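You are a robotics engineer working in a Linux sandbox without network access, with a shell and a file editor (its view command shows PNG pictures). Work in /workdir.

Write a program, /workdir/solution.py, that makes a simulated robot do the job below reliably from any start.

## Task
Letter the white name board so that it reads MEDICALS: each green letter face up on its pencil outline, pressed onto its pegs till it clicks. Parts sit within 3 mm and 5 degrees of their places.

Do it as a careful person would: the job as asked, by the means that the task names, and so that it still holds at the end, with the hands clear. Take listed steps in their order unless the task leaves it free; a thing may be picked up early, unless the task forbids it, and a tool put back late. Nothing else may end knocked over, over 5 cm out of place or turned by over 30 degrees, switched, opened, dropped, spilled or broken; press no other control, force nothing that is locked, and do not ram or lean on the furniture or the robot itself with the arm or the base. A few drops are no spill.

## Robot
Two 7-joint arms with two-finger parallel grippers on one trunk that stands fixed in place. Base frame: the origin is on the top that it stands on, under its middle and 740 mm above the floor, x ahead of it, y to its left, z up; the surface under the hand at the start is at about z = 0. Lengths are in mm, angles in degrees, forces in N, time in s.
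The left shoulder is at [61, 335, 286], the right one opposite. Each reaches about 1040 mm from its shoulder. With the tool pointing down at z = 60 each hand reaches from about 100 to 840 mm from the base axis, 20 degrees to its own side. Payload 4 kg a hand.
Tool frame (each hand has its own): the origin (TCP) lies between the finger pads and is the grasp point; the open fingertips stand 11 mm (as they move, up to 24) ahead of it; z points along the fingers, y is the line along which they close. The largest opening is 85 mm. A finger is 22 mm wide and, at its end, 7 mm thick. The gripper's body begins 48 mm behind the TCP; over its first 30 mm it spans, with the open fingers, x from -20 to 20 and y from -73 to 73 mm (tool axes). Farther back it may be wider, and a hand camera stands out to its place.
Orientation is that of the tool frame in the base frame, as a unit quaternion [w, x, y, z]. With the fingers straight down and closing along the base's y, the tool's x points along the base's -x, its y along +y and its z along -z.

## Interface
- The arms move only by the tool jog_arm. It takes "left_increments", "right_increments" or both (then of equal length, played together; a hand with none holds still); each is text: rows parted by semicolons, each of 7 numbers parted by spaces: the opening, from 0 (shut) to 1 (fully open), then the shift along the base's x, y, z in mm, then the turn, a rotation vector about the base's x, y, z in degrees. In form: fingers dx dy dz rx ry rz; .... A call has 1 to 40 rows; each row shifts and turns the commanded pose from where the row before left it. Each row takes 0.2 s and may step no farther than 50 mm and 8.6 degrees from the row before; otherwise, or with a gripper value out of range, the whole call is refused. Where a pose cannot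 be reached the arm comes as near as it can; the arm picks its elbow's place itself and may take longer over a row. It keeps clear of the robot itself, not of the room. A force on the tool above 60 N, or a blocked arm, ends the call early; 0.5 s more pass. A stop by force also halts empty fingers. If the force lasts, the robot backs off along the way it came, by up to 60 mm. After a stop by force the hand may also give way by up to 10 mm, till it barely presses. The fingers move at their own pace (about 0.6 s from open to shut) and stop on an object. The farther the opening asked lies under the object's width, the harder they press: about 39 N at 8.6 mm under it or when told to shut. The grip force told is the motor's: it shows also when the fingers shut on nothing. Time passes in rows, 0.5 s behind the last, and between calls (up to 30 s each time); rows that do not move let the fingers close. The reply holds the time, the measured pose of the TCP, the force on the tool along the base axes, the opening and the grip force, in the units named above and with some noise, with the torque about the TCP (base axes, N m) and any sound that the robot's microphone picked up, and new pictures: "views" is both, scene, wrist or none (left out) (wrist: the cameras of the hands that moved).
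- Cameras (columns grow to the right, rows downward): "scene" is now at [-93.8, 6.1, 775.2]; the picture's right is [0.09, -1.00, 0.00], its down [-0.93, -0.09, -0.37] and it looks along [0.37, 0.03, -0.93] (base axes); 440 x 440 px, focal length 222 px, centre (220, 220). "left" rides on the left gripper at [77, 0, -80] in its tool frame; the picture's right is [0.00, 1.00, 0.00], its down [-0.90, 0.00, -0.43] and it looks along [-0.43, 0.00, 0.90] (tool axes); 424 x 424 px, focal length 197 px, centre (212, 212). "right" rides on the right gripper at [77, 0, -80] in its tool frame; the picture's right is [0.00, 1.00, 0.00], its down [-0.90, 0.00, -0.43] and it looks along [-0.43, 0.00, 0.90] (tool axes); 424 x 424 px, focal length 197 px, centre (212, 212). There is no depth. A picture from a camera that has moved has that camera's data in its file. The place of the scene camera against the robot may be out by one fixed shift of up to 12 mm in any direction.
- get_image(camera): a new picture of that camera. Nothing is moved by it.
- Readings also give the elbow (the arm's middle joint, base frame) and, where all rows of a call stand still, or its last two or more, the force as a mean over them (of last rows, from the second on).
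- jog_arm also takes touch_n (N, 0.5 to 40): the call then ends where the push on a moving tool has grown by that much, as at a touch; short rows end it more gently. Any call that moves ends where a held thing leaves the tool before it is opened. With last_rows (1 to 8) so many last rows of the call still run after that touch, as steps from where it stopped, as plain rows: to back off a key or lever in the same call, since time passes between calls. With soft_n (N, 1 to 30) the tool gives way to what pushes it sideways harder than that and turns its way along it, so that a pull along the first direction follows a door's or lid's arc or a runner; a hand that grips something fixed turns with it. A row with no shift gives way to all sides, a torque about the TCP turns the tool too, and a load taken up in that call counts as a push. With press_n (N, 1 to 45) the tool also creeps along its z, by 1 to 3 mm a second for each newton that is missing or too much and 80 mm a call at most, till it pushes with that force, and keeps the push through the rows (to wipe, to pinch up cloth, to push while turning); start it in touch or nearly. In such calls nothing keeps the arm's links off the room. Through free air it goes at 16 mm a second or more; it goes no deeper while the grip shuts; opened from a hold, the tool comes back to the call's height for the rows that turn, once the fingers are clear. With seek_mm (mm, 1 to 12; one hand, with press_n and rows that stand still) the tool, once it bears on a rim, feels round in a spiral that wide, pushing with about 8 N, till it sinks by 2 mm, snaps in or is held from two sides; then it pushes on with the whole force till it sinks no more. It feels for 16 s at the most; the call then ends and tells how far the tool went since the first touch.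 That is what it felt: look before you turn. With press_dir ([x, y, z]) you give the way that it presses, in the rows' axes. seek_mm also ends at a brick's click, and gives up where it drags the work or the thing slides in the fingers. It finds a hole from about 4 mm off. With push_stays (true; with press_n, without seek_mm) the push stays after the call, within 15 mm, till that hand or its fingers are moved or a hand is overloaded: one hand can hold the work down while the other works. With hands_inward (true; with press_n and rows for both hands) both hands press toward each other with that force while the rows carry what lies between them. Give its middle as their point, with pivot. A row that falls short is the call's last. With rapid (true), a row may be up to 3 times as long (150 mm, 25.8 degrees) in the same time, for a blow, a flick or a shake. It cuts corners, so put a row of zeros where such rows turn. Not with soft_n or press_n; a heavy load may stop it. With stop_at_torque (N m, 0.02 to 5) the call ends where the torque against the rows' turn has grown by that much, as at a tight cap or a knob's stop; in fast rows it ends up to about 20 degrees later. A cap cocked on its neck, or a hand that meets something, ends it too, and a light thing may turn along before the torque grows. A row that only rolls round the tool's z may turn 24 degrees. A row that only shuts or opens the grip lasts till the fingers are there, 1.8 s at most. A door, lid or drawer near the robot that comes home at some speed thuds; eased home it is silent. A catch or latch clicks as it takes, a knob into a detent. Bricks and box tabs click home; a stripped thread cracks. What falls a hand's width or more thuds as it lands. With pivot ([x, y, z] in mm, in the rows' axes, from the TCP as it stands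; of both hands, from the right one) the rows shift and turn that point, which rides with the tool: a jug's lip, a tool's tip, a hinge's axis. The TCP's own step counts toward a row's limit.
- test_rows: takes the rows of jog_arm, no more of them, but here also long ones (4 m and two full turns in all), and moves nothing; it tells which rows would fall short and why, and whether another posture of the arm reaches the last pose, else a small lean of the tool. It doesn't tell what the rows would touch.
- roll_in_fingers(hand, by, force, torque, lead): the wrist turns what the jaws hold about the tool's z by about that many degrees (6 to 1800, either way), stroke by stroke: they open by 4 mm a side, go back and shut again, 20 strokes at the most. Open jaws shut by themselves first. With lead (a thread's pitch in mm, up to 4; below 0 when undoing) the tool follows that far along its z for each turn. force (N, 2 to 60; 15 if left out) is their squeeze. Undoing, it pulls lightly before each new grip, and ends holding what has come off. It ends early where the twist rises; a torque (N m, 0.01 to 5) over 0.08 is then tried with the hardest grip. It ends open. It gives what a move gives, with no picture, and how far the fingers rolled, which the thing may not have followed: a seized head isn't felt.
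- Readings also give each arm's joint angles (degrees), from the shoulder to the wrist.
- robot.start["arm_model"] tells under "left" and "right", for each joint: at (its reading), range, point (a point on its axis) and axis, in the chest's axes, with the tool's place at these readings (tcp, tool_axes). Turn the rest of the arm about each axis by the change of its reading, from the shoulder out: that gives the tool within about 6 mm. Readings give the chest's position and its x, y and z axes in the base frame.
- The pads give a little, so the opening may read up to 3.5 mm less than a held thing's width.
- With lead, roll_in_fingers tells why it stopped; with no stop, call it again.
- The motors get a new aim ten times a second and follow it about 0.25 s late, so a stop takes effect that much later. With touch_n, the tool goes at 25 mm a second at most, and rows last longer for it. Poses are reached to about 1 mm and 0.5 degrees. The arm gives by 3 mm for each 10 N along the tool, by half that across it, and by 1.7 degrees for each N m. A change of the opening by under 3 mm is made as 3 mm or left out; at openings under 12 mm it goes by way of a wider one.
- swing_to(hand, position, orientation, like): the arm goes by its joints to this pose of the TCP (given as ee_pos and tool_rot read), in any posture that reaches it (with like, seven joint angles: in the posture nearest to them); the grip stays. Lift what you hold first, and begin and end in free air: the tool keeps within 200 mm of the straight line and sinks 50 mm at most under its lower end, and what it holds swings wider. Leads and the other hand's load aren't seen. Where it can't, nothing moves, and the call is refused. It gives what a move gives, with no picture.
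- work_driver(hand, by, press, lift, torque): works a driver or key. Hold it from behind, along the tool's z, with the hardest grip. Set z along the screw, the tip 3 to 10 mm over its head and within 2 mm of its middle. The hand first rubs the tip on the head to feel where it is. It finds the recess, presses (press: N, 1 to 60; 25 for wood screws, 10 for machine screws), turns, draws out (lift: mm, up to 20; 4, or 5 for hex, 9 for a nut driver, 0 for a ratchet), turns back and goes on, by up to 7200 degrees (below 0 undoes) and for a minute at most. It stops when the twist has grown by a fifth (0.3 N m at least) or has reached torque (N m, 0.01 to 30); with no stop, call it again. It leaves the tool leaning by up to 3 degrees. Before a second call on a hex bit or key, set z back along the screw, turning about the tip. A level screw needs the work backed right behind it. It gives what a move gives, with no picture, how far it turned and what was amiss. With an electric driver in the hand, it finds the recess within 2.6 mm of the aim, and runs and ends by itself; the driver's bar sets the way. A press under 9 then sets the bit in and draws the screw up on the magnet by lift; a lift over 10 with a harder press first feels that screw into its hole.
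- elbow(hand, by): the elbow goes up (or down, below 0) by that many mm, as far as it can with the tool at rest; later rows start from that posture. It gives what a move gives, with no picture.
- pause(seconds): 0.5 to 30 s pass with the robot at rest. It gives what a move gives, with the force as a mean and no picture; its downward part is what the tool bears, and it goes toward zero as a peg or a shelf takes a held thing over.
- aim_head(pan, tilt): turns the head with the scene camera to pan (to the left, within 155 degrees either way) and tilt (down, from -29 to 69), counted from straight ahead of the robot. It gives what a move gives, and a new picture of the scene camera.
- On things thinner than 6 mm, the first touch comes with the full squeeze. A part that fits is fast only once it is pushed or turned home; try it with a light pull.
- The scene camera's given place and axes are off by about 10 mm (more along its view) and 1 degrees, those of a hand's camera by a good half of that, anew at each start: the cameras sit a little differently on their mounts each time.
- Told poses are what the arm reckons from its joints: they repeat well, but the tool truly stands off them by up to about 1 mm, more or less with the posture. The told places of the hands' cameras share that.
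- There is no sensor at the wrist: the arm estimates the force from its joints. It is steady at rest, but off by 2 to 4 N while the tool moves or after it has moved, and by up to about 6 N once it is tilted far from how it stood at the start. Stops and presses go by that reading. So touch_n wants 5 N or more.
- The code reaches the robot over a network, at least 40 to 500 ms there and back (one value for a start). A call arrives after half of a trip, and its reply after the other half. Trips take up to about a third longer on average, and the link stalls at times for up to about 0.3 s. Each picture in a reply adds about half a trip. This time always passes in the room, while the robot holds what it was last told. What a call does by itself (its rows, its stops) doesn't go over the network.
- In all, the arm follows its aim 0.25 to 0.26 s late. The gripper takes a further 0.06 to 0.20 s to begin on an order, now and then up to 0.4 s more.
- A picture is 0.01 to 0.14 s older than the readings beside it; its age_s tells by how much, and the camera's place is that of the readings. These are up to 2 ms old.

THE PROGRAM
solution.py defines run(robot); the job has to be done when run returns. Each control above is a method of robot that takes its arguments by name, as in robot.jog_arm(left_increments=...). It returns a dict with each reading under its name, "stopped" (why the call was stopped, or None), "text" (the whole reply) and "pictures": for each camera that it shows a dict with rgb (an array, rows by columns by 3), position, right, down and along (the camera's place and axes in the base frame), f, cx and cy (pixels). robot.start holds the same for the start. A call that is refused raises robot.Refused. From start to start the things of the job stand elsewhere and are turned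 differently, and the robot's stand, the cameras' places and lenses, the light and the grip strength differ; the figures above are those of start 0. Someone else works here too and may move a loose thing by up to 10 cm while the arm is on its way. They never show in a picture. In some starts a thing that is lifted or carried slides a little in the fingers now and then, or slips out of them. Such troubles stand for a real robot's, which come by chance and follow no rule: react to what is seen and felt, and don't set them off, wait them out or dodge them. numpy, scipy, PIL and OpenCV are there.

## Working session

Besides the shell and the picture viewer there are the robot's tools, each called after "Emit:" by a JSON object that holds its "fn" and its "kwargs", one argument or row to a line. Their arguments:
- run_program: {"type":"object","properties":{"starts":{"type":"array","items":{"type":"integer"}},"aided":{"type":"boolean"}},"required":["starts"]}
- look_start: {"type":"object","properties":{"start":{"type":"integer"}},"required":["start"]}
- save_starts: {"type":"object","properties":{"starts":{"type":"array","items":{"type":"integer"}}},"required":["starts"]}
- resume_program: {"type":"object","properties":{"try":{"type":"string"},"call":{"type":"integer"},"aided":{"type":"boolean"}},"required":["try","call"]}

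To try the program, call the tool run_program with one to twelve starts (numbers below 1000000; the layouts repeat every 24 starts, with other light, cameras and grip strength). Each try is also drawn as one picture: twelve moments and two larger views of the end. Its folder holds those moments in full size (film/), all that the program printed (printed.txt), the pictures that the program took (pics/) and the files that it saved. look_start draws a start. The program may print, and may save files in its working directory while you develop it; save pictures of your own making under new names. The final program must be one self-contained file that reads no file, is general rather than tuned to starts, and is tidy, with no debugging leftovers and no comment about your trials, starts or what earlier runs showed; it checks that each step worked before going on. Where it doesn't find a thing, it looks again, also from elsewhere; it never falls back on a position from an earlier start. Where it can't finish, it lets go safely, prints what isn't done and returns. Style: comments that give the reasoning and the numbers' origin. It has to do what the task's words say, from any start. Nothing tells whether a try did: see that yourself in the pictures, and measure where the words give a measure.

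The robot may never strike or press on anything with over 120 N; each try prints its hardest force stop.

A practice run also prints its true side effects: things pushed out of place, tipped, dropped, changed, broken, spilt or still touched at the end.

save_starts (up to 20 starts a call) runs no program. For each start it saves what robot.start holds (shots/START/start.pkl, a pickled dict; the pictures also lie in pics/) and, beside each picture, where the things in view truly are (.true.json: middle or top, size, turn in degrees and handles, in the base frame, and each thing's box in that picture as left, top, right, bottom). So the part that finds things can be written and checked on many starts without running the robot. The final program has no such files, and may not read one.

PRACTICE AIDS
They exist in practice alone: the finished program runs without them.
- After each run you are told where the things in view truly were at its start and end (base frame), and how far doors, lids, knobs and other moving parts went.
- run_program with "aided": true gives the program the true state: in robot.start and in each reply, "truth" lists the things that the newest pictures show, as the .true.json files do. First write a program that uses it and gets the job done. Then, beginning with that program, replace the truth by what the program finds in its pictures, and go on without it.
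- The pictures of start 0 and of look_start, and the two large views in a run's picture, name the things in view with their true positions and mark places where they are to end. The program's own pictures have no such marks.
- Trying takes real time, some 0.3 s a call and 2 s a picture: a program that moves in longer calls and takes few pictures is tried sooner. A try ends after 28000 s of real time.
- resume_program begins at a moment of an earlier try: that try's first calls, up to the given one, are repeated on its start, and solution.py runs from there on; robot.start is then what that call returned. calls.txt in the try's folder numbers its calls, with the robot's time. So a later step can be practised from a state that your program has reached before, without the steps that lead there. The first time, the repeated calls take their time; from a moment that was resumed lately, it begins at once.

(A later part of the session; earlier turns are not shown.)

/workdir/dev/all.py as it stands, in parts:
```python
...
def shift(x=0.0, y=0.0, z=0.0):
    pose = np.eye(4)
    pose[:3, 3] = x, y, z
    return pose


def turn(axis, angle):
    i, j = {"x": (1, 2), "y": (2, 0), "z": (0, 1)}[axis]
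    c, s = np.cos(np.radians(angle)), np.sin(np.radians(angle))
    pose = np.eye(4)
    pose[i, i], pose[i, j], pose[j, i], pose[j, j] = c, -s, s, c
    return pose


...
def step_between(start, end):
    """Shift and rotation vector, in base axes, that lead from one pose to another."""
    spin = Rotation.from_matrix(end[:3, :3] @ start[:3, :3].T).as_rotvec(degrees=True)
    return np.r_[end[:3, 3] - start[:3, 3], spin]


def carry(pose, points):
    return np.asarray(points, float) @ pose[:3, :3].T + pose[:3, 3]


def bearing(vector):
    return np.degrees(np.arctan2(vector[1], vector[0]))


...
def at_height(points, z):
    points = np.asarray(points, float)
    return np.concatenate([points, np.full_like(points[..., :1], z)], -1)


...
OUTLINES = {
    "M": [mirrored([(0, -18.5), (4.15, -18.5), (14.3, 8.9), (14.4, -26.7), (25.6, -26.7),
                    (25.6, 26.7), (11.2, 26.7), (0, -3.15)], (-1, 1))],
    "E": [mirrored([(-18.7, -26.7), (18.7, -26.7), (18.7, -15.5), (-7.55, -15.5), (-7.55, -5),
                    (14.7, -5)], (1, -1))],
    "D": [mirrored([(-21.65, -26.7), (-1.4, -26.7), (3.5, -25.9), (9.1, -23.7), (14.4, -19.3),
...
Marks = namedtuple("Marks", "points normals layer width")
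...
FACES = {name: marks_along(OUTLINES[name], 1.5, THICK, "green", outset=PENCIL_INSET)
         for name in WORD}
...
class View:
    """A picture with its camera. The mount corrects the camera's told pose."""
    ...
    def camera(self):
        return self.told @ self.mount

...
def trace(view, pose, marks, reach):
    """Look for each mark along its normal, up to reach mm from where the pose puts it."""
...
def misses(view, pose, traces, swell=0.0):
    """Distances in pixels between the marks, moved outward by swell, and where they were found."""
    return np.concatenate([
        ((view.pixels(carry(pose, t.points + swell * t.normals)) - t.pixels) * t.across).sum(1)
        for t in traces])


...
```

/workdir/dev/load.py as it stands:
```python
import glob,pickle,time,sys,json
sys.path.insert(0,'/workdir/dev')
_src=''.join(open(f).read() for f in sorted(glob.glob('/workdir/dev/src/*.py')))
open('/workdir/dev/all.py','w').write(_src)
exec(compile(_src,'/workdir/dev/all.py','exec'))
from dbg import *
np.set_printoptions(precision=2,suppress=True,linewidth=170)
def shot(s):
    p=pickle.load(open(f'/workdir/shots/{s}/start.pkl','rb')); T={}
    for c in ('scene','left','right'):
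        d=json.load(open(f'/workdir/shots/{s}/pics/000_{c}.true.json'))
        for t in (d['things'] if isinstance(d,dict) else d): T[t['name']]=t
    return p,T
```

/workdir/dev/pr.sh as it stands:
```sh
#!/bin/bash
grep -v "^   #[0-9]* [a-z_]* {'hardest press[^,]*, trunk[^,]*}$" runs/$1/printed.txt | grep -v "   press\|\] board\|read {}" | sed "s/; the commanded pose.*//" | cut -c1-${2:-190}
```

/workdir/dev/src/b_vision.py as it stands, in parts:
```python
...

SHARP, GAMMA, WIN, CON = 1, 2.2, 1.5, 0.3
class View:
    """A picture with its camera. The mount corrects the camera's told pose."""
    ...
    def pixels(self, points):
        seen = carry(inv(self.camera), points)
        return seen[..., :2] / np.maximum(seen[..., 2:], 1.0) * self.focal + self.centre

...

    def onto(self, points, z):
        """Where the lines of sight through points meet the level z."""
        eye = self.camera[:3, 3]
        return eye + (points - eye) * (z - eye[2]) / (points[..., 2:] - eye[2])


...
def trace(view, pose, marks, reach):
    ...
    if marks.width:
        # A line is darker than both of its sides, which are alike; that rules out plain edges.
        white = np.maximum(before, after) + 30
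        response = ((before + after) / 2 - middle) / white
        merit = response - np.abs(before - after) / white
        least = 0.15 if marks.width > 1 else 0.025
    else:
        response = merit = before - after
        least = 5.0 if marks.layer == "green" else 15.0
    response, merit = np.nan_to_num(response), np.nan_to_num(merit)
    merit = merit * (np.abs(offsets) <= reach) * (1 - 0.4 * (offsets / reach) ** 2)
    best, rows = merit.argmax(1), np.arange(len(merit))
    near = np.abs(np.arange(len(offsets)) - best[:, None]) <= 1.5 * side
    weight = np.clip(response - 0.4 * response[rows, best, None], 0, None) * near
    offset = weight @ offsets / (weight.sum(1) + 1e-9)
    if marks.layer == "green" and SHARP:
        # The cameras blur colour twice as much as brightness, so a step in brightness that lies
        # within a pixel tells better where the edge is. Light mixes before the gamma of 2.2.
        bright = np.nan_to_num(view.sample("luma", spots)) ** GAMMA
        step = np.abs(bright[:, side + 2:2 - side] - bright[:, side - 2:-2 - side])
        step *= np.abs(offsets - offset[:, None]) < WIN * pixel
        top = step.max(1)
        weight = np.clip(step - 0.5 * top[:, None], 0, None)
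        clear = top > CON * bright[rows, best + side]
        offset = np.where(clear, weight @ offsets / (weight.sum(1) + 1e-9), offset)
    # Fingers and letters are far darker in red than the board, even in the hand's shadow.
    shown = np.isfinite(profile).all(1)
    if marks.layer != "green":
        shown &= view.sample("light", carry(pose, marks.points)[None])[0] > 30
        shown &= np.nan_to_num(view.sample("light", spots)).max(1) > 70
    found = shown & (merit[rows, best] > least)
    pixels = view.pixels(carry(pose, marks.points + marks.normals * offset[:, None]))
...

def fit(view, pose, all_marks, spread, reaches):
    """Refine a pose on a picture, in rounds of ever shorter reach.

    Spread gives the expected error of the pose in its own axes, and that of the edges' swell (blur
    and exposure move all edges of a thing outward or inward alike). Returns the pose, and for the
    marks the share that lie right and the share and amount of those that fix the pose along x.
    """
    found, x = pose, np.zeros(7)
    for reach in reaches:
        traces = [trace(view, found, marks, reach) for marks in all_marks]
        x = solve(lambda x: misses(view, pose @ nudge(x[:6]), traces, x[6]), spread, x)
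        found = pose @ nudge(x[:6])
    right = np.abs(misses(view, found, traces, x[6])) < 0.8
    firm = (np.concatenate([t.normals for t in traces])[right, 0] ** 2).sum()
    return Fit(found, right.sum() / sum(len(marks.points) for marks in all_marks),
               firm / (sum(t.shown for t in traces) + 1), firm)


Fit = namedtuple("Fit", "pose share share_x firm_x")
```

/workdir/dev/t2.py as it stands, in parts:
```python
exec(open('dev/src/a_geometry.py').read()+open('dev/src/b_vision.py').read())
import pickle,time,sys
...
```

```bash
cd /workdir; dev/pr.sh 010_start0 220 | head -260; cat dev/dbg.py
```

```text
[9 t31] calibrated right [-1.27  7.01  6.98  0.58  0.18  0.36] [205.91 -38.33  18.     0.     0.   -83.43] 0.22934146618755308
[9 t31] read {'M': ([402.2, -133.4, 0.0], 0), 'I': ([356.5, -6.3, 6.5], 90)}
[11 t37] read {'C': ([356.1, -274.7, 0.0], 0), 'A': ([452.3, -248.1, 0.0], 0), 'M': ([402.0, -132.4, 0.0], 0)}
[11 t37] PLAN M right 0.71 Grip(x=0, y=0, heading=270, width=52, pressing=0) True tilt 0
[14 t41] read {'M': ([401.9, -133.0, 0.0], 0), 'I': ([356.9, -7.7, 6.5], 90)}
[14 t41] hover M [-0.07 -0.65  0.    0.    0.    0.04]
[16 t46] grip M 52.1 52
[19 t53] hand M 0.82 [-0.18 -0.71 -0.68 -0.09  0.23  0.05]
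[19 t53] miss M [  0.12   0.27 -43.94   0.13  -0.2   -0.02]
[21 t56] hand M 0.82 [-0.25  0.73  0.5  -0.31 -0.06 -0.19]
[21 t56] miss M [-0.08 -0.06  0.6  -0.18 -0.17 -0.12]
[24 t61] touch M [0.28 0.36 1.2  0.18 0.17 0.12] 2.9
   #30 jog_arm {'heard': 'snap'}
[32 t71] SEATED M True 0.8 [-0.   -0.04  0.01  0.1  -0.11  0.1 ] force 38.2
[35 t74] verify M True 0.9357798165137615 [-0.03 -0.03  0.3  -0.09 -0.06  0.03]
[35 t74] PLAN C right 1.05 Grip(x=2.5, y=0, heading=180, width=54, pressing=0) True tilt 0
[38 t88] read {'C': ([356.6, -275.0, 0.0], 0)}
[38 t88] hover C [ 0.45 -0.31  0.    0.    0.    0.29]
[40 t94] grip C 53.5 54
[43 t105] hand C 0.86 [ 0.14 -0.22 -0.09  0.3  -0.    0.26]
[43 t105] miss C [  0.03   0.53 -43.77   0.14  -0.16   0.33]
[45 t107] hand C 0.9 [-0.12 -0.18  0.19 -0.12 -0.    0.18]
[45 t107] miss C [0.03 1.28 0.84 0.14 0.   0.54]
[48 t112] touch C [-0.23 -0.08  1.16 -0.14 -0.   -0.06] 1.9
   #52 jog_arm {'heard': 'snap'}
[54 t119] SEATED C True 0.89 [ 0.38 -0.05 -0.27 -0.12 -0.59 -0.05] force 38.3
[57 t122] verify C True 1.0 [ 0.07 -0.23 -0.25 -0.56 -0.18  0.41]
[57 t122] PLAN A right 1.35 Grip(x=-9, y=0, heading=180, width=54, pressing=0) True tilt -10
[60 t129] read {'A': ([452.2, -248.6, 0.0], 0)}
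[60 t129] hover A [-0.14 -0.51  0.    0.    0.    0.06]
[62 t135] grip A 54.0 54
[65 t142] hand A 0.97 [-1.8  -0.43  0.69  0.23 -0.57  0.5 ]
[65 t142] miss A [  0.23   1.16 -43.09   0.55   0.05   0.54]
[67 t145] hand A 0.97 [ 0.35  0.09  0.34 -0.18  0.06 -0.08]
[67 t145] miss A [ 0.08 -0.25 -0.19 -0.23  0.02 -0.1 ]
[70 t149] touch A [ 0.22  0.45  5.89  0.23 -0.02  0.1 ] 1.5
   #71 jog_arm {'stopped': 'stopped in row 2 (right hand): it sank and bears again, or is held from two sides
[71 t153] seek A [-1.28 -1.15  0.19 -0.58 -0.07  0.18] 4.3 t: 153.1
   #74 jog_arm {'heard': 'snap'}
[76 t158] SEATED A True 0.97 [ 1.57 -0.16 -1.07 -0.1  -0.62 -0.02] force 38.4
[79 t161] verify A True 0.9781021897810219 [0.04 0.05 0.55 0.13 0.29 0.05]
[79 t161] PLAN I right 3.27 Grip(x=0, y=0, heading=0, width=54, pressing=inf) False tilt 60
[82 t166] read {'I': ([355.8, -6.1, 6.5], 90)}
[82 t166] hover I [-1.1   1.6   0.   -0.    0.    1.16]
[84 t172] grip I 54.0 54
[85 t173] spot [500.   0.   0.] 59.99999999999997
[85 t173] via right 55.88 0.23 0.3 [  0. -24.   0.   0.   0.  24.   0.]
[88 t181] hand I 0.96 [-2.57  0.04  4.4  -0.34  0.34  0.77]
[91 t188] down [ 0.2   0.55 -2.45  0.13 -0.29 -0.19]
[93 t191] PLAN I right 0.0 Grip(x=0, y=0, heading=0, width=54, pressing=0) True tilt 0
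[93 t191] via right 35.33 0.21 0.3 [  0. -24.   0.  20.   0.   4.   0.]
[97 t200] read {'I': ([499.0, -1.6, 0.0], 0), 'S': ([508.8, 88.7, 0.0], 0), 'L': ([423.8, 125.4, 0.0], 0)}
[97 t200] hover I [-1.01 -1.64  0.    0.    0.    0.57]
[99 t206] grip I 54.0 54
[102 t210] hand I 0.86 [-1.26  0.2   1.57 -0.17 -0.48  0.46]
[102 t210] miss I [ -0.13   1.03 -42.36   0.41   0.17   0.47]
[104 t213] hand I 1.0 [-0.34 -0.33  0.58 -0.34 -0.33 -0.5 ]
[104 t213] miss I [ 0.28  0.2   0.4   0.56  0.35 -0.32]
[107 t217] touch I [-0.08  0.3   5.5  -0.1   0.16 -0.16] 3.4
   #108 jog_arm {'stopped': 'stopped in row 2 (right hand): it sank and bears again, or is held from two sides
[108 t221] seek I [-1.38 -1.5  -1.6  -0.07 -0.32 -0.  ] 2.1 t: 221.2
[110 t222] SEATED I True 1.0 [-1.91 -0.02 -2.04 -0.04  0.51 -0.59] force 38.9
[113 t226] verify I True 1.0 [-0.2  -0.75  0.56 -3.22  1.53 -1.43]
[120 t244] calibrated left [ 1.74  0.03 -7.71  0.52  0.15  0.04] [203.54 -37.22  18.     0.     0.   -83.48] 0.27751779964761525
[120 t244] PLAN S left 1.14 Grip(x=0, y=0, heading=0, width=54, pressing=0) True tilt 0
[123 t252] read {'S': ([508.8, 89.5, 0.0], 0)}
[123 t252] hover S [-0.02  0.77  0.    0.    0.    0.05]
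[125 t258] grip S 53.3 54
[128 t262] hand S 0.83 [-0.3  -0.57 -0.29 -0.41 -0.34 -0.3 ]
[128 t262] miss S [ -0.08   0.25 -44.04  -0.19  -0.28  -0.23]
[130 t265] hand S 0.88 [ 0.12  0.4  -0.1   0.01  0.05  0.08]
[130 t265] miss S [ 0.31  0.03  0.18  0.21 -0.09  0.33]
[133 t270] touch S [-0.31  0.17  1.12 -0.05  0.1  -0.33] 1.7
   #139 jog_arm {'heard': 'snap'}
[141 t280] SEATED S True 0.84 [-0.18 -0.    0.11 -0.14  0.49 -0.14] force 38.8
[144 t283] verify S True 0.9795918367346939 [-0.   -0.06  0.85  0.25  0.56 -0.04]
[144 t283] PLAN L left 1.14 Grip(x=-9, y=0, heading=0, width=54, pressing=0) True tilt 0
[147 t292] read {'L': ([424.1, 125.2, 0.0], 0)}
[147 t292] hover L [ 0.31 -0.16  0.    0.    0.    0.38]
[149 t298] grip L 54.0 54
[152 t307] hand L 0.86 [-3.23 -0.08  0.88  0.03 -0.99 -1.17]
[152 t307] miss L [  0.26  -2.48 -43.12  -0.84  -0.1   -1.26]
[154 t310] hand L 0.86 [ 0.3  -0.51 -0.19  0.06  0.6  -0.29]
[154 t310] miss L [-0.08  0.09  0.31  0.69  0.03 -0.6 ]
[157 t314] touch L [ 0.18 -0.29  6.09 -0.2  -0.01  0.11] 1.8
   #158 jog_arm {'stopped': 'stopped in row 2 (left hand): it sank and bears again, or is held from two sides
[158 t319] seek L [-0.32  3.51 -0.01 -0.14  0.4   0.19] 3.9 t: 318.9
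   #163 jog_arm {'heard': 'snap'}
[165 t327] SEATED L True 0.83 [-0.95 -0.25 -0.74 -0.06  0.4   0.06] force 38.3
[168 t330] verify L True 0.9908256880733946 [-0.12  0.23  0.31  0.37  0.89  0.04]
[171 t337] read {'D': ([330.6, 397.5, 0.0], 0)}
[171 t337] PLAN D left 1.55 Grip(x=-7, y=0, heading=0, width=54, pressing=0) True tilt 0
[171 t337] via left 4.0 0.45 0.89 [ 20.   0.   0. -20.   0.  20.   0.]
[175 t347] read {'D': ([331.4, 397.3, 0.0], 0)}
[175 t347] hover D [ 0.84 -0.21  0.    0.    0.   -0.34]
[177 t353] grip D 54.0 54
[180 t363] hand D 0.84 [-1.42 -0.45  1.04  0.   -1.44 -0.19]
[180 t363] miss D [  0.27  -1.27 -42.46  -1.56  -0.46  -0.16]
[182 t366] hand D 0.88 [-0.19  0.06  0.06 -0.23 -0.42 -0.02]
[182 t366] miss D [-0.16 -0.45  0.41 -0.13 -0.24 -0.29]
[185 t371] touch D [-0.14  0.95 -0.21  0.14  0.24  0.2 ] 2.7
   #189 jog_arm {'heard': 'snap'}
[191 t378] SEATED D True 0.9 [-1.32  0.02 -1.21 -0.29  1.4   0.31] force 38.6
[194 t381] verify D True 0.9781021897810219 [-0.01  0.02 -0.06  0.06  0.13  0.23]
[198 t390] read {'E': ([545.8, -141.9, 0.0], 0)}
[198 t390] PLAN E right 0.27 Grip(x=-2, y=0, heading=180, width=54, pressing=0) True tilt 0
[201 t397] read {'E': ([545.7, -142.2, 0.0], 0)}
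[201 t397] hover E [-0.08 -0.27  0.    0.    0.    0.07]
[203 t403] grip E 54.0 54
[206 t409] hand E 0.78 [-1.92 -0.05  1.48  0.38 -0.8  -0.04]
[206 t409] miss E [ -0.39   0.07 -42.65   0.97  -0.19   0.04]
[208 t412] hand E 0.85 [ 0.14 -0.37 -0.23 -0.25  0.38 -0.06]
[208 t412] miss E [ 0.11  0.87  0.23 -0.38  0.42  0.  ]
[211 t416] touch E [ 0.09  0.13  5.77 -0.14  0.04  0.  ] 3.2
   #212 jog_arm {'stopped': 'stopped in row 2 (right hand): it sank and bears again, or is held from two sides
[212 t420] seek E [-1.11 -3.17 -0.13 -0.36 -0.38  0.16] 2.2 t: 420.1
   #216 jog_arm {'heard': 'snap'}
[218 t427] SEATED E True 0.88 [ 1.22 -0.06 -1.12  0.08 -0.62  0.01] force 38.6
[221 t430] verify E True 0.9212121212121213 [ 0.08 -0.29 -0.62  0.56  0.02 -0.1 ]
[224 t434] inspect M 0.82 [ 0.21 -0.02 -0.13 -0.27 -0.66  0.22]
[224 t434] inspect E 0.98 [ 0.1   0.06 -0.61  0.94 -0.42 -0.24]
[224 t434] inspect D 0.96 [-0.04 -0.73 -0.62 -0.64  0.21  0.32]
[224 t434] inspect I 0.99 [ 0.2   0.37  1.23 -1.89  0.52 -1.21]
[226 t436] inspect C 0.99 [ 0.28 -0.11  0.68 -0.24 -0.48 -0.03]
[226 t436] inspect A 0.96 [-0.24  1.14  0.52  3.58  3.26 -1.14]
[226 t436] inspect L 0.98 [ 1.18  2.07  3.76  0.97  1.19 -0.92]
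[226 t436] inspect S 0.92 [ 0.17  0.45  0.86  0.01 -0.3  -0.16]
[228 t437] read {'L': ([199.6, -168.0, 20.2], 0)}
[234 t453] face touch L [-0.18  0.2   0.13 -0.02 -0.   -0.14] 3.3
   #246 jog_arm {'stopped': 'stopped in row 6 (left hand): the held thing left the tool
[249 t473] verify L True 0.963302752293578 [-0.18  0.46  0.18  0.48  1.25  0.07]
[251 t476] inspect M 0.93 [ 0.28 -0.3   1.01  0.24 -0.09 -0.1 ]
[251 t476] inspect E 0.98 [ 0.05  0.33 -0.04 -0.17 -0.09  0.09]
[251 t476] inspect D 0.97 [0.03 0.04 0.31 0.75 0.52 0.93]
[251 t476] inspect I 0.99 [ 1.35  0.27 -0.65  2.62 -6.04 -1.56]
[253 t478] inspect C 0.97 [ 0.15 -1.26  1.78 -0.1   0.43  0.2 ]
[253 t478] inspect A 0.96 [ 0.   -0.    0.58  0.15  0.02  0.12]
[253 t478] inspect L 1.0 [ 0.03  0.08  0.56  0.26  0.15 -0.16]
[253 t478] inspect S 0.97 [-0.07  0.27  0.64  1.43  0.25 -0.57]
[255 t480] read {'I': ([181.8, -22.8, 18.6], 2)}
[260 t489] face touch I [-0.05  0.45 -0.    0.09 -0.15 -0.13] 3.2
   #269 jog_arm {'stopped': 'stopped in row 5 (left hand): the held thing left the tool
[272 t505] verify I True 1.0 [ 0.66  0.64  0.88  3.36 -3.33 -2.61]
[272 t505] PLAN I left 0.03 Grip(x=0, y=0, heading=0, width=54, pressing=0) True tilt 0
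[275 t508] read {'I': ([181.9, -23.4, 19.5], 4)}
[275 t508] hover I [-1.06 -0.03  0.66  0.39  5.09  3.2 ]
[278 t514] grip I 54.0 54
   #280 swing_to {'heard': 'pop'}
[281 t517] hand I 0.72 [-10.08   2.45   5.55  -9.69  17.68 -12.36]
[281 t517] miss I [ -2.37 -20.18 -43.73  19.03  -7.29 -12.52]
[283 t522] hand I 0.85 [  8.83  -2.94  -2.52  11.89 -16.41  13.1 ]
[283 t522] miss I [  4.94  18.16 -41.81 -17.31   9.17  13.67]
[285 t525] hand I 0.79 [-11.42  -0.82   1.79   3.63 -22.94   0.55]
[285 t525] miss I [  1.16   2.7  -39.82 -22.91   0.63   1.56]
[287 t531] hand I 0.9 [ 2.08 -2.16  0.77 -0.22  0.02  0.19]
[287 t531] miss I [ -2.5    2.36 -44.01  -0.13   0.05   0.43]
[289 t534] hand I 0.94 [ 0.26  0.12 -0.37 -0.04  0.16 -0.11]
[289 t534] miss I [ 0.44 -0.09 -0.29  0.45 -0.16  0.07]
[292 t539] touch I [ 0.46 -0.81 -1.61  0.11  0.27 -0.19] 1.0
[299 t548] SEATED I False 0.96 [ 5.34 -0.56  7.37  0.4  -0.31 -0.01] force 38.7
[302 t551] verify I False 0.2875 [  0.83  -4.64  -4.33   1.54  -0.7  -15.87]
[302 t551] via left 9.27 0.0 0.3 [0. 0. 0. 0. 0. 0. 0.]
[306 t563] via right 12.0 0.23 0.74 [  0. -24.   0.   0.   0.  24.   0.]
[315 t580] via right 7.65 0.21 0.31 [ 20. -12.   0.  20.   0.  -8.   0.]
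[351 t652] via right 9.98 0.17 0.3 [ 20. -12.   0.   0.   0.  12.   0.]
[364 t686] via right 2.05 0.22 0.49 [-20. -12.   0.  20.   0.  -8.   0.]
[367 t692] via right 2.05 0.22 0.49 [-20. -12.   0.  20.   0.  -8.   0.]
[371 t702] via left 9.61 0.47 0.41 [ 20. -24.   0.  20.   0.   4.   0.]
   #373 swing_to {'stopped': 'stopped (left hand): the arm was blocked (forearm on something outside)
Trouble: the left arm was stopped on its way
   #374 swing_to {'stopped': 'stopped (left hand): the arm was blocked (forearm on something outside)
   POSTURE [-34.7   9.5   3.2 128.4 -11.   42.8  72.3] [-38.54  15.45   0.   127.15  11.15  50.3   27.  ]
Trouble: the left arm was stopped on its way
[374 t708] via left 1.69 0.16 0.3 [  0. -12.   0.  20.   0.  -8.   0.]
[376 t714] via right 11.85 0.14 0.34 [20. -6.  0.  0.  0.  6.  0.]
[379 t724] via right 11.37 0.28 0.34 [ 20. -12.   0.  20.   0.  -8.   0.]
[382 t731] via right 12.0 1.38 0.74 [ 20. -24.   0. -20.   0.  44.   0.]
[383 t735] via right 1.78 0.13 0.74 [20.  0.  0.  0.  0.  0.  0.]
[392 t743] via right 21.49 0.25 0.3 [ 20. -24.   0.  20.   0.   4.   0.]
[405 t778] via right 5.92 0.35 0.49 [-20. -12.   0.  20.   0.  -8.   0.]
[408 t783] via right 5.92 0.31 0.89 [-20.  -6.   0.  20.   0. -14.   0.]
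[413 t800] via right 18.63 0.13 0.3 [-20.   0.   0.   0.   0.   0.   0.]
[416 t809] via right 18.47 0.13 0.3 [-20.   0.   0.   0.   0.   0.   0.]
[418 t819] via left 9.61 0.21 0.3 [  0. -24.   0.  20.   0.   4.   0.]
   #420 swing_to {'stopped': 'stopped (left hand): the force on the tool passed its limit at 60 N (the readings are from after the stop)
   POSTURE [-22.7  -3.6   2.3 120.6  15.3  56.1  78.9] [-39.96  16.9    0.   124.82  21.53  29.   118.52]
Trouble: the left arm was stopped on its way
[463 t944] via right 1.07 0.21 0.62 [ 20. -12.   0.  20.   0.  -8.   0.]
[466 t950] via right 1.07 0.21 0.62 [ 20. -12.   0.  20.   0.  -8.   0.]
[470 t964] via left 9.61 0.21 0.3 [ 20. -12.   0.  20.   0.  -8.   0.]
   #472 swing_to {'stopped': 'stopped (left hand): the force on the tool passed its limit at 63 N (the readings are from after the stop)
   POSTURE [ -23.3   13.6    1.9  126.6   10.6   41.6 -125.4] [ -39.71   12.32    0.    125.19    0.     42.48 -114.98]
Trouble: the left arm was stopped on its way
   #473 swing_to {'stopped': 'stopped (left hand): the force on the tool passed its limit at 67 N (the readings are from after the stop)
   POSTURE [ -18.     7.9    2.9  136.5   21.1   33.7 -117.6] [-50.81  18.93   0.   121.46   5.48  54.08  13.6 ]
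Trouble: the left arm was stopped on its way
[473 t972] via left 0.32 0.12 0.3 [  0. -12.   0.   0.   0.  12.   0.]
[474 t979] via right 21.55 0.21 0.3 [-20. -12.   0.  20.   0.  -8.   0.]
[477 t989] via right 3.81 0.11 0.3 [  0. -12.   0.   0.   0.  12.   0.]
[480 t996] via right 3.74 0.13 0.3 [20.  0.  0.  0.  0.  0.  0.]
[489 t1005] via right 15.69 0.21 0.3 [ 20. -12.   0.  20.   0.  -8.   0.]
[502 t1054] via right 1.21 0.14 0.31 [-20.   0.   0.   0.   0.   0.   0.]
[505 t1062] via right 1.21 0.14 0.31 [-20.   0.   0.   0.   0.   0.   0.]
[510 t1085] via right 18.57 0.13 0.3 [-20.   0.   0.   0.   0.   0.   0.]
[513 t1094] via right 18.6 0.13 0.3 [-20.   0.   0.   0.   0.   0.   0.]
[515 t1104] via left 9.61 0.21 0.3 [  0. -24.   0.  20.   0.   4.   0.]
   #517 swing_to {'stopped': 'stopped (left hand): the force on the tool passed its limit at 60 N (the readings are from after the stop)
   POSTURE [-22.2  -3.3   1.9 120.1  16.   57.   76.4] [-39.96  16.9    0.   124.82  21.53  29.   118.52]
Trouble: the left arm was stopped on its way
[531 t1141] via right 0.6 0.0 0.3 [0. 0. 0. 0. 0. 0. 0.]
[548 t1183] via right 5.0 0.06 0.3 [ 0. -6.  0.  0.  0.  6.  0.]
[551 t1190] via right 23.12 0.14 0.3 [20. -6.  0.  0.  0.  6.  0.]
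[554 t1198] via right 0.53 0.11 0.3 [  0. -12.   0.   0.   0.  12.   0.]
[566 t1235] via left 1.07 0.16 0.3 [  0. -12.   0.  20.   0.  -8.   0.]
[572 t1248] via right 11.58 0.06 0.3 [ 0. -6.  0.  0.  0.  6.  0.]
[575 t1258] via right 4.51 0.11 0.3 [  0. -12.   0.   0.   0.  12.   0.]
Not done: I
import cv2,numpy as np
def draw(ns,pic,view,items,crop=None,sc=3):
    """items: list of (pose, [marks], reach)"""
    im=cv2.resize(pic['rgb'][:,:,::-1],None,fx=sc,fy=sc,interpolation=cv2.INTER_CUBIC)
    im=(255*(im/255.)**.7).astype('u1')
    for pose,ms,reach in items:
        for m in ms:
            for u in view.pixels(ns['carry'](pose,m.points)):
                if np.all(np.abs(u)<2000): cv2.circle(im,tuple(((u+.5)*sc*8-4).astype(int)),8,(255,0,0),-1,cv2.LINE_AA,3)
            t=ns['trace'](view,pose,m,reach)
            e=ns['misses'](view,pose,[t])
            for u,r in zip(t.pixels,e):
                cv2.circle(im,tuple(((u+.5)*sc*8-4).astype(int)),8,(0,255,255) if abs(r)<.8 else (0,0,255),-1,cv2.LINE_AA,3)
    if crop: im=im[crop[1]*sc:crop[3]*sc,crop[0]*sc:crop[2]*sc]
    return im
def sheet(ims,n,name='/workdir/dev/v.png'):
    ims=list(ims)
    while len(ims)%n: ims.append(ims[0]*0)
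    cv2.imwrite(name,np.vstack([np.hstack(ims[i:i+n]) for i in range(0,len(ims),n)]))
```

View /workdir/runs/010_start0/film.png

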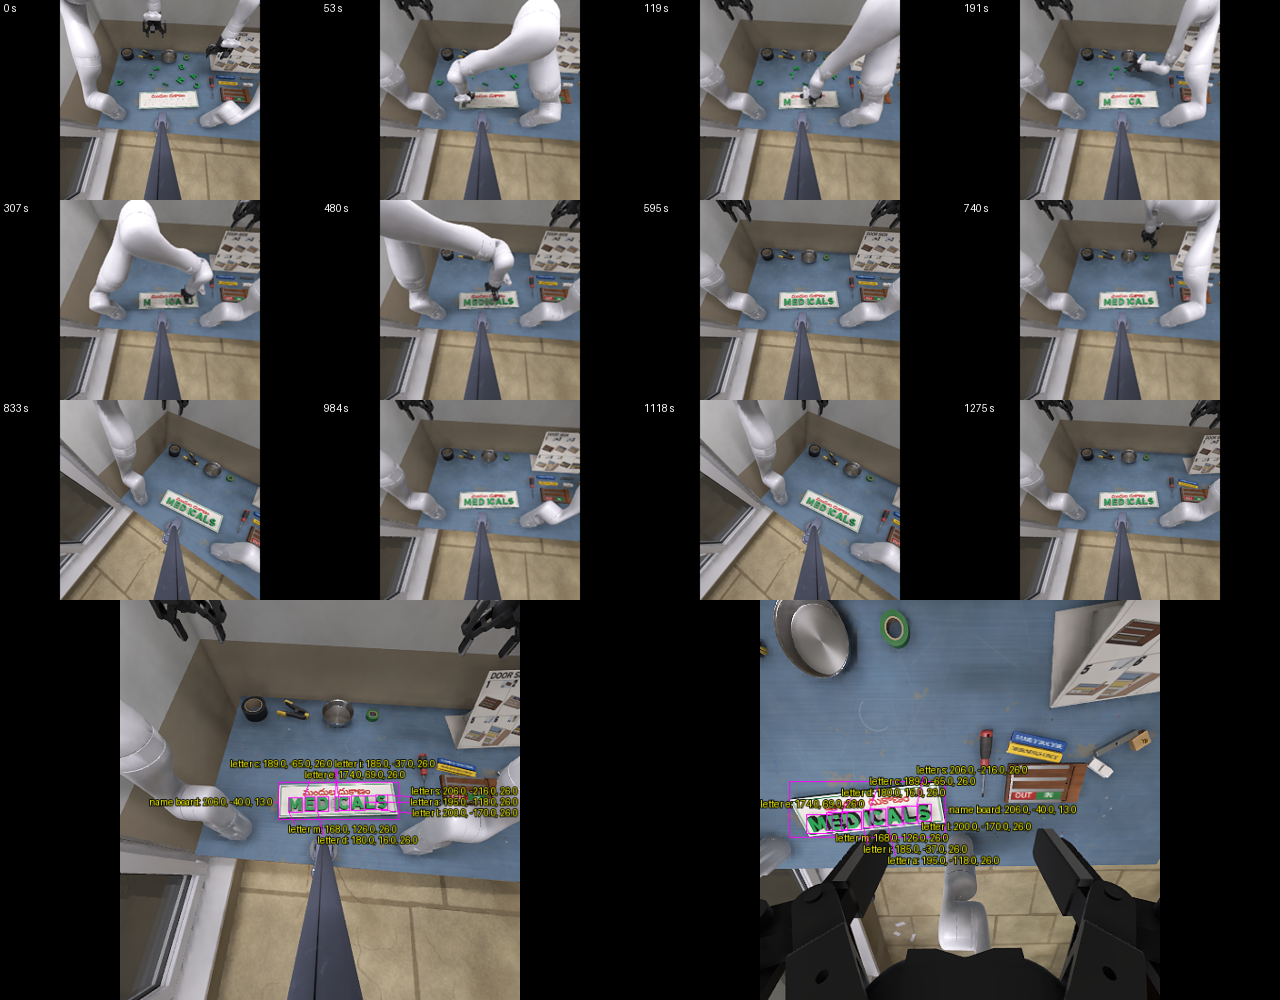

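```bash
cd /workdir; cat > dev/t14.py <<'EOF'
exec(open('dev/load.py').read())
D=[d for f in sys.argv[1:] for d in pickle.load(open(f'runs/{f}/seated.pkl','rb')) if d[1]]
for name,clicked,pic,mount,seat,exp in D:
    v=View(pic,mount)
    cam=carry(inv(seat),v.camera[:3,3])
    t=trace(v,seat,FACES[name],2); e0=misses(v,seat,[t]); e1=misses(v,seat,[t],1.0); d=-e0/(e1-e0)
    ax=1 if abs(cam[0])>abs(cam[1]) else 0
    half=np.abs(FACES[name].points[:,ax]).max()
    outer=(np.abs(t.points[:,ax])>half-0.8)
    print(name,cam.round(0),'rest %.2f'%np.median(d[~outer]))
    for sg in (-1,1):
        m=outer&(t.points[:,ax]*sg>0)
        o=np.argsort(t.points[m,1-ax])
        print('    ',sg,' '.join('%.0f:%+.1f'%(a,b) for a,b in zip(t.points[m,1-ax][o],d[m][o])))
EOF
python3 dev/t14.py 009_start0 010_start0
```

```text
M [  1. -68. 101.] rest 0.12
     -1 -25:+0.3 -23:+0.1 -22:+0.2 -20:+0.3 -19:+0.6 -17:+0.9 -16:+0.2 -14:+0.0 -13:+0.4 -11:+0.9 -10:-0.6 -8:-0.2 -7:-0.4 -5:-0.6 -4:-0.5 13:-0.0 14:+0.1 16:+0.3 17:+0.4 19:+0.1 20:+0.2 22:+0.3 23:+0.4 25:+0.2
     1 -25:+0.1 -23:+0.0 -22:+0.1 -20:+0.0 -19:+0.2 -17:+0.1 -16:+0.1 -14:+0.1 -13:+0.5 -11:+0.7 -10:-0.4 -8:-0.2 -7:-0.4 -5:-0.4 -4:-0.4 -2:-0.5 -1:-0.1 1:-0.3 2:-0.6 4:-1.1 5:-0.5 7:-0.6 8:-0.5 10:-0.3 11:-0.2 13:+0.3 14:+0.3 16:+0.2 17:+0.1 19:+0.1 20:+0.3 22:+0.2 23:+0.1 25:+0.3
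C [-64.  -3. 102.] rest 0.13
     -1 -0:-0.5 1:-0.7 3:-0.7 8:-0.1
     1 -0:-0.7 1:-0.6 3:-0.5 7:-0.1 8:-0.0
A [-91.  -2.  90.] rest 0.11
     -1 -22:+0.5 -21:+0.3 -19:-0.3 -18:-0.4 -16:-0.2 -14:-0.5 14:+0.2 16:+0.0 18:+0.0 19:+0.2 21:+0.1 22:+0.0
     1 -5:-0.6 -3:-0.5 -2:-0.5 0:-0.5 2:+0.3 3:+0.2 5:+0.1
M [  1. -68. 101.] rest 0.12
     -1 -25:+0.3 -23:+0.1 -22:+0.2 -20:+0.3 -19:+0.6 -17:+0.1 -16:+0.2 -14:+0.1 -13:+0.7 -11:+0.9 -10:+0.0 -8:-0.4 -7:-0.6 -5:-0.6 -4:-0.6 -2:-0.4 13:+0.1 14:+0.2 16:+0.4 17:+0.3 19:+0.2 20:+0.3 22:+0.4 23:+0.2 25:+0.2
     1 -25:+0.1 -23:+0.0 -22:+0.1 -20:+0.1 -19:+0.3 -17:+0.0 -16:+0.2 -14:+0.2 -13:+0.6 -11:+0.6 -10:-0.1 -8:-0.5 -7:-0.4 -5:-0.5 -4:-0.6 -2:-0.5 -1:-0.5 1:-0.4 2:-0.6 4:-0.4 5:-0.6 7:-0.6 8:-0.5 10:-0.5 11:-0.2 13:+0.5 14:+0.3 16:+0.2 17:+0.1 19:+0.1 20:+0.2 22:+0.3 23:+0.1 25:+0.3
C [-65.  -2. 101.] rest 0.16
     -1 -0:-0.5 1:-0.6 3:-0.7 8:-0.0
     1 -0:-0.7 1:-0.6 3:-0.6 7:-0.3 8:+0.0
A [-91.  -2.  89.] rest 0.07
     -1 -22:+0.2 -21:+0.9 -19:-0.2 -18:-0.3 -16:-0.4 -14:-0.2 14:+0.1 16:+0.1 18:-0.1 19:+0.0 21:+0.0 22:+0.0
     1 -5:-0.5 -3:-0.6 -2:-0.4 0:-0.6 2:-0.5 3:+0.3 5:-0.0
I [ 66.   1. 102.] rest 0.26
     -1 -4:-0.3 -2:-0.2 -1:-0.7 1:-0.3 2:-0.5 4:-0.6
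     1 -4:-0.3 -2:-0.5 -1:-0.3 1:-0.3 2:-0.5 4:-0.4
S [ 79.  -2. 111.] rest 0.18
     -1 6:-0.5
     1 -4:-0.5 3:-0.7 5:-0.1
L [ 72.  -3. 110.] rest 0.11
     -1 -4:-0.1 -2:+0.5 -1:+0.7 1:+0.1 2:+0.2 4:+1.1 5:+0.4 7:+0.2 8:+0.2 10:+0.3 11:+0.3 13:+0.4 14:+0.3 16:+0.2
     1 -16:-0.4 -8:-0.7
D [ 71.  -2. 111.] rest 0.18
     -1 -20:-0.3 -18:-0.8 -17:-0.5 -15:-0.6 -14:-0.7 -12:-0.8 -11:-0.6 -9:+0.3 -8:-0.4 -6:-0.8 -5:-0.8 -3:-0.2 0:-0.3 2:-0.2
     1 -20:-0.3 -18:-1.0 -17:-1.1 -15:-0.8 -14:-1.2 -12:-1.2 -11:-0.5 -9:-1.3 -8:-0.6 -6:-0.6 -5:-0.7 -3:-0.4 0:-0.1 2:-0.2
E [-70.  -1. 101.] rest 0.16
     -1 -17:+0.2 -15:+0.5 -14:+0.7 -12:-0.6 -11:-0.3 -9:-0.3 -8:-0.2 -6:-0.6 -5:-0.4 -3:-0.5 -2:-0.9 0:-0.5 2:-0.8 3:-0.6 5:-1.0 6:-0.1 8:-0.6 9:-0.4 11:+0.4 12:-0.0 14:+0.1 15:+0.2 17:+0.3
     1 -17:-0.0 -15:+0.1 -14:+0.6 -12:-0.7 -11:-0.6 -9:-0.5 -8:-0.7 -6:-0.7 -3:-0.7 3:-0.8 5:-0.7 6:-0.8 8:-0.9 9:-0.6 11:+0.2 12:+0.0 14:-0.1 15:-0.1 17:+0.1
```

```bash
cd /workdir; python3 - <<'EOF'
import re
p='dev/src/b_vision.py'; s=open(p).read()
s=s.replace("SHARP, GAMMA, WIN, CON = 1, 2.2, 1.5, 0.3\n","")
s=s.replace('marks.layer == "green" and SHARP','marks.layer == "green"').replace("** GAMMA","** 2.2").replace("WIN * pixel","1.5 * pixel").replace("CON * bright","0.3 * bright")
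s=s.replace('''    def onto(self, points, z):''','''    def covered(self, letters, heights):
        """The pixels that these letters, given with their poses, take up at these heights in them."""
        mask = np.zeros(self.layers["green"].shape, np.uint8)
        for (name, pose), z in itertools.product(letters.items(), heights):
            rings = [self.pixels(carry(pose, at_height(ring, z))) for ring in OUTLINES[name]]
            if np.abs(rings[0]).max() < 2000:
                cv2.fillPoly(mask, [np.round(ring * 8).astype(np.int32) for ring in rings], 1, shift=3)
        return cv2.dilate(mask, np.ones((3, 3))).astype(np.float32)

    def onto(self, points, z):''')
s=s.replace('''Fit = namedtuple("Fit", "pose share share_x firm_x")
''','').rstrip()+"\n"
s=s.replace('''def fit(view, pose, all_marks''','''Fit = namedtuple("Fit", "pose share share_x firm_x")


def fit(view, pose, all_marks''')
open(p,'w').write(s)
EOF
cat > dev/t15.py <<'EOF'
exec(open('dev/load.py').read())
def find_held(view, name, tool, hold, behind, inset, spread):
    pose = tool @ inv(hold)
    # frame: on the letter's back under the TCP, x toward the camera
    frame = shift(*hold[:2,3]) @ turn("z", bearing(hold[:,1])+90)
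    points, normals = FACES[name][:2]
    x, y, _ = carry(inv(hold), points).T
    pinched = (np.abs(y) > np.abs(y[np.abs(x)<11]).max() - 0.8) & (np.abs(x) < 12)
    points = points - inset*normals*pinched[:,None]
    marks = Marks(carry(inv(frame), points), normals @ frame[:3,:3], "green", 0.0)
    f = fit(view, pose @ frame, [marks], spread, (5,3,2,2))
    return f._replace(pose=f.pose @ inv(frame))
for run in ('009_start0','010_start0'):
  C=pickle.load(open(f'runs/{run}/calls.pkl','rb'))
  for name,clicked,pic,mount,seat,exp in pickle.load(open(f'runs/{run}/seated.pkl','rb')):
    if not clicked: continue
    v=View(pic,mount)
    tool=v.told@inv(np.array([[0,-.903,-.43,77],[1,0,0,0],[0,-.43,.903,-80],[0,0,0,1.]]))
    i=[k for k,c in enumerate(C) if isinstance(c[2],dict) and c[2].get('pictures') and any(np.array_equal(p['rgb'],pic['rgb']) for p in c[2]['pictures'].values())][0]
    h=C[i][1]['camera']; r=C[i-1][2]
    tool=shift(*r[h+'_ee_pos']); tool[:3,:3]=Rotation.from_quat(np.roll(r[h+'_tool_rot'],-1)).as_matrix()
    for inset in (0,0.55,0.7):
        f=find_held(v,name,tool,inv(exp)@tool,None,inset,(2,1,1.5,0.7,2,1.5,0.3))
        print(name,inset,step_between(np.eye(4),inv(seat)@f.pose),'%.2f %.2f'%f[1:3])
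EOF
python3 dev/t15.py
```

```text
M 0 [-0.06 -0.01  0.   -0.08  0.09  0.09] 0.83 0.95
M 0.55 [-0.   -0.1   0.1  -0.16 -0.04  0.05] 0.87 0.95
M 0.7 [ 0.02 -0.18  0.19 -0.25 -0.1   0.05] 0.87 0.95
C 0 [ 0.39 -0.01 -0.22  0.02 -0.54  0.56] 0.88 0.95
C 0.55 [ 0.37 -0.04 -0.18 -0.04 -0.54  0.56] 0.89 0.95
C 0.7 [ 0.35 -0.04 -0.17 -0.05 -0.48  0.58] 0.89 0.95
A 0 [ 1.35 -0.11 -0.84 -0.03 -0.55 -0.13] 0.97 0.97
A 0.55 [ 0.73 -0.06 -0.4   0.19 -0.33  0.13] 0.96 0.97
A 0.7 [ 0.64 -0.06 -0.34  0.25 -0.26  0.19] 0.96 0.97
M 0 [-0.01 -0.05  0.02  0.06 -0.08  0.11] 0.80 0.96
M 0.55 [ 0.02 -0.1   0.09  0.03 -0.18  0.08] 0.89 0.96
M 0.7 [ 0.03 -0.18  0.18 -0.11 -0.21  0.08] 0.89 0.96
C 0 [ 0.42 -0.05 -0.3  -0.12 -0.66 -0.05] 0.89 0.96
C 0.55 [ 0.39 -0.06 -0.26 -0.15 -0.62 -0.05] 0.93 0.96
C 0.7 [ 0.29 -0.07 -0.17 -0.14 -0.51 -0.01] 0.92 0.95
A 0 [ 1.55 -0.15 -1.05 -0.08 -0.61 -0.01] 0.97 0.97
A 0.55 [ 0.22 -0.02 -0.11  0.13 -0.06  0.27] 0.97 0.96
A 0.7 [-0.11  0.03  0.12  0.2   0.09  0.35] 0.97 0.96
I 0 [-1.99 -0.02 -1.82 -0.17  1.39 -0.51] 1.00 0.99
I 0.55 [-0.06 -0.05  0.29 -0.07  0.33 -0.62] 0.99 0.97
I 0.7 [ 0.22  0.01  0.69 -0.15  0.45 -0.54] 0.99 0.97
S 0 [-0.21 -0.01  0.08 -0.17  0.55 -0.11] 0.84 0.92
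S 0.55 [-0.16 -0.01  0.13 -0.18  0.51 -0.13] 0.87 0.92
S 0.7 [-0.11 -0.    0.18 -0.16  0.47 -0.15] 0.87 0.92
L 0 [-1.03 -0.28 -0.82 -0.09  0.48  0.08] 0.85 0.94
L 0.55 [-0.39 -0.07 -0.14  0.09  0.13 -0.12] 0.84 0.96
L 0.7 [-0.21  0.    0.06  0.18  0.04 -0.19] 0.83 0.93
D 0 [-1.38  0.03 -1.27 -0.27  1.46  0.3 ] 0.91 0.97
D 0.55 [-0.98  0.14 -0.85 -0.05  1.03  0.16] 0.90 0.98
D 0.7 [-0.75  0.19 -0.61  0.09  0.8   0.03] 0.89 0.98
E 0 [ 1.32 -0.04 -1.21  0.13 -0.71  0.06] 0.90 0.98
E 0.55 [ 0.68 -0.1  -0.63  0.04 -0.06  0.02] 0.92 0.98
E 0.7 [ 0.51 -0.09 -0.47  0.09  0.13  0.09] 0.90 0.98
```

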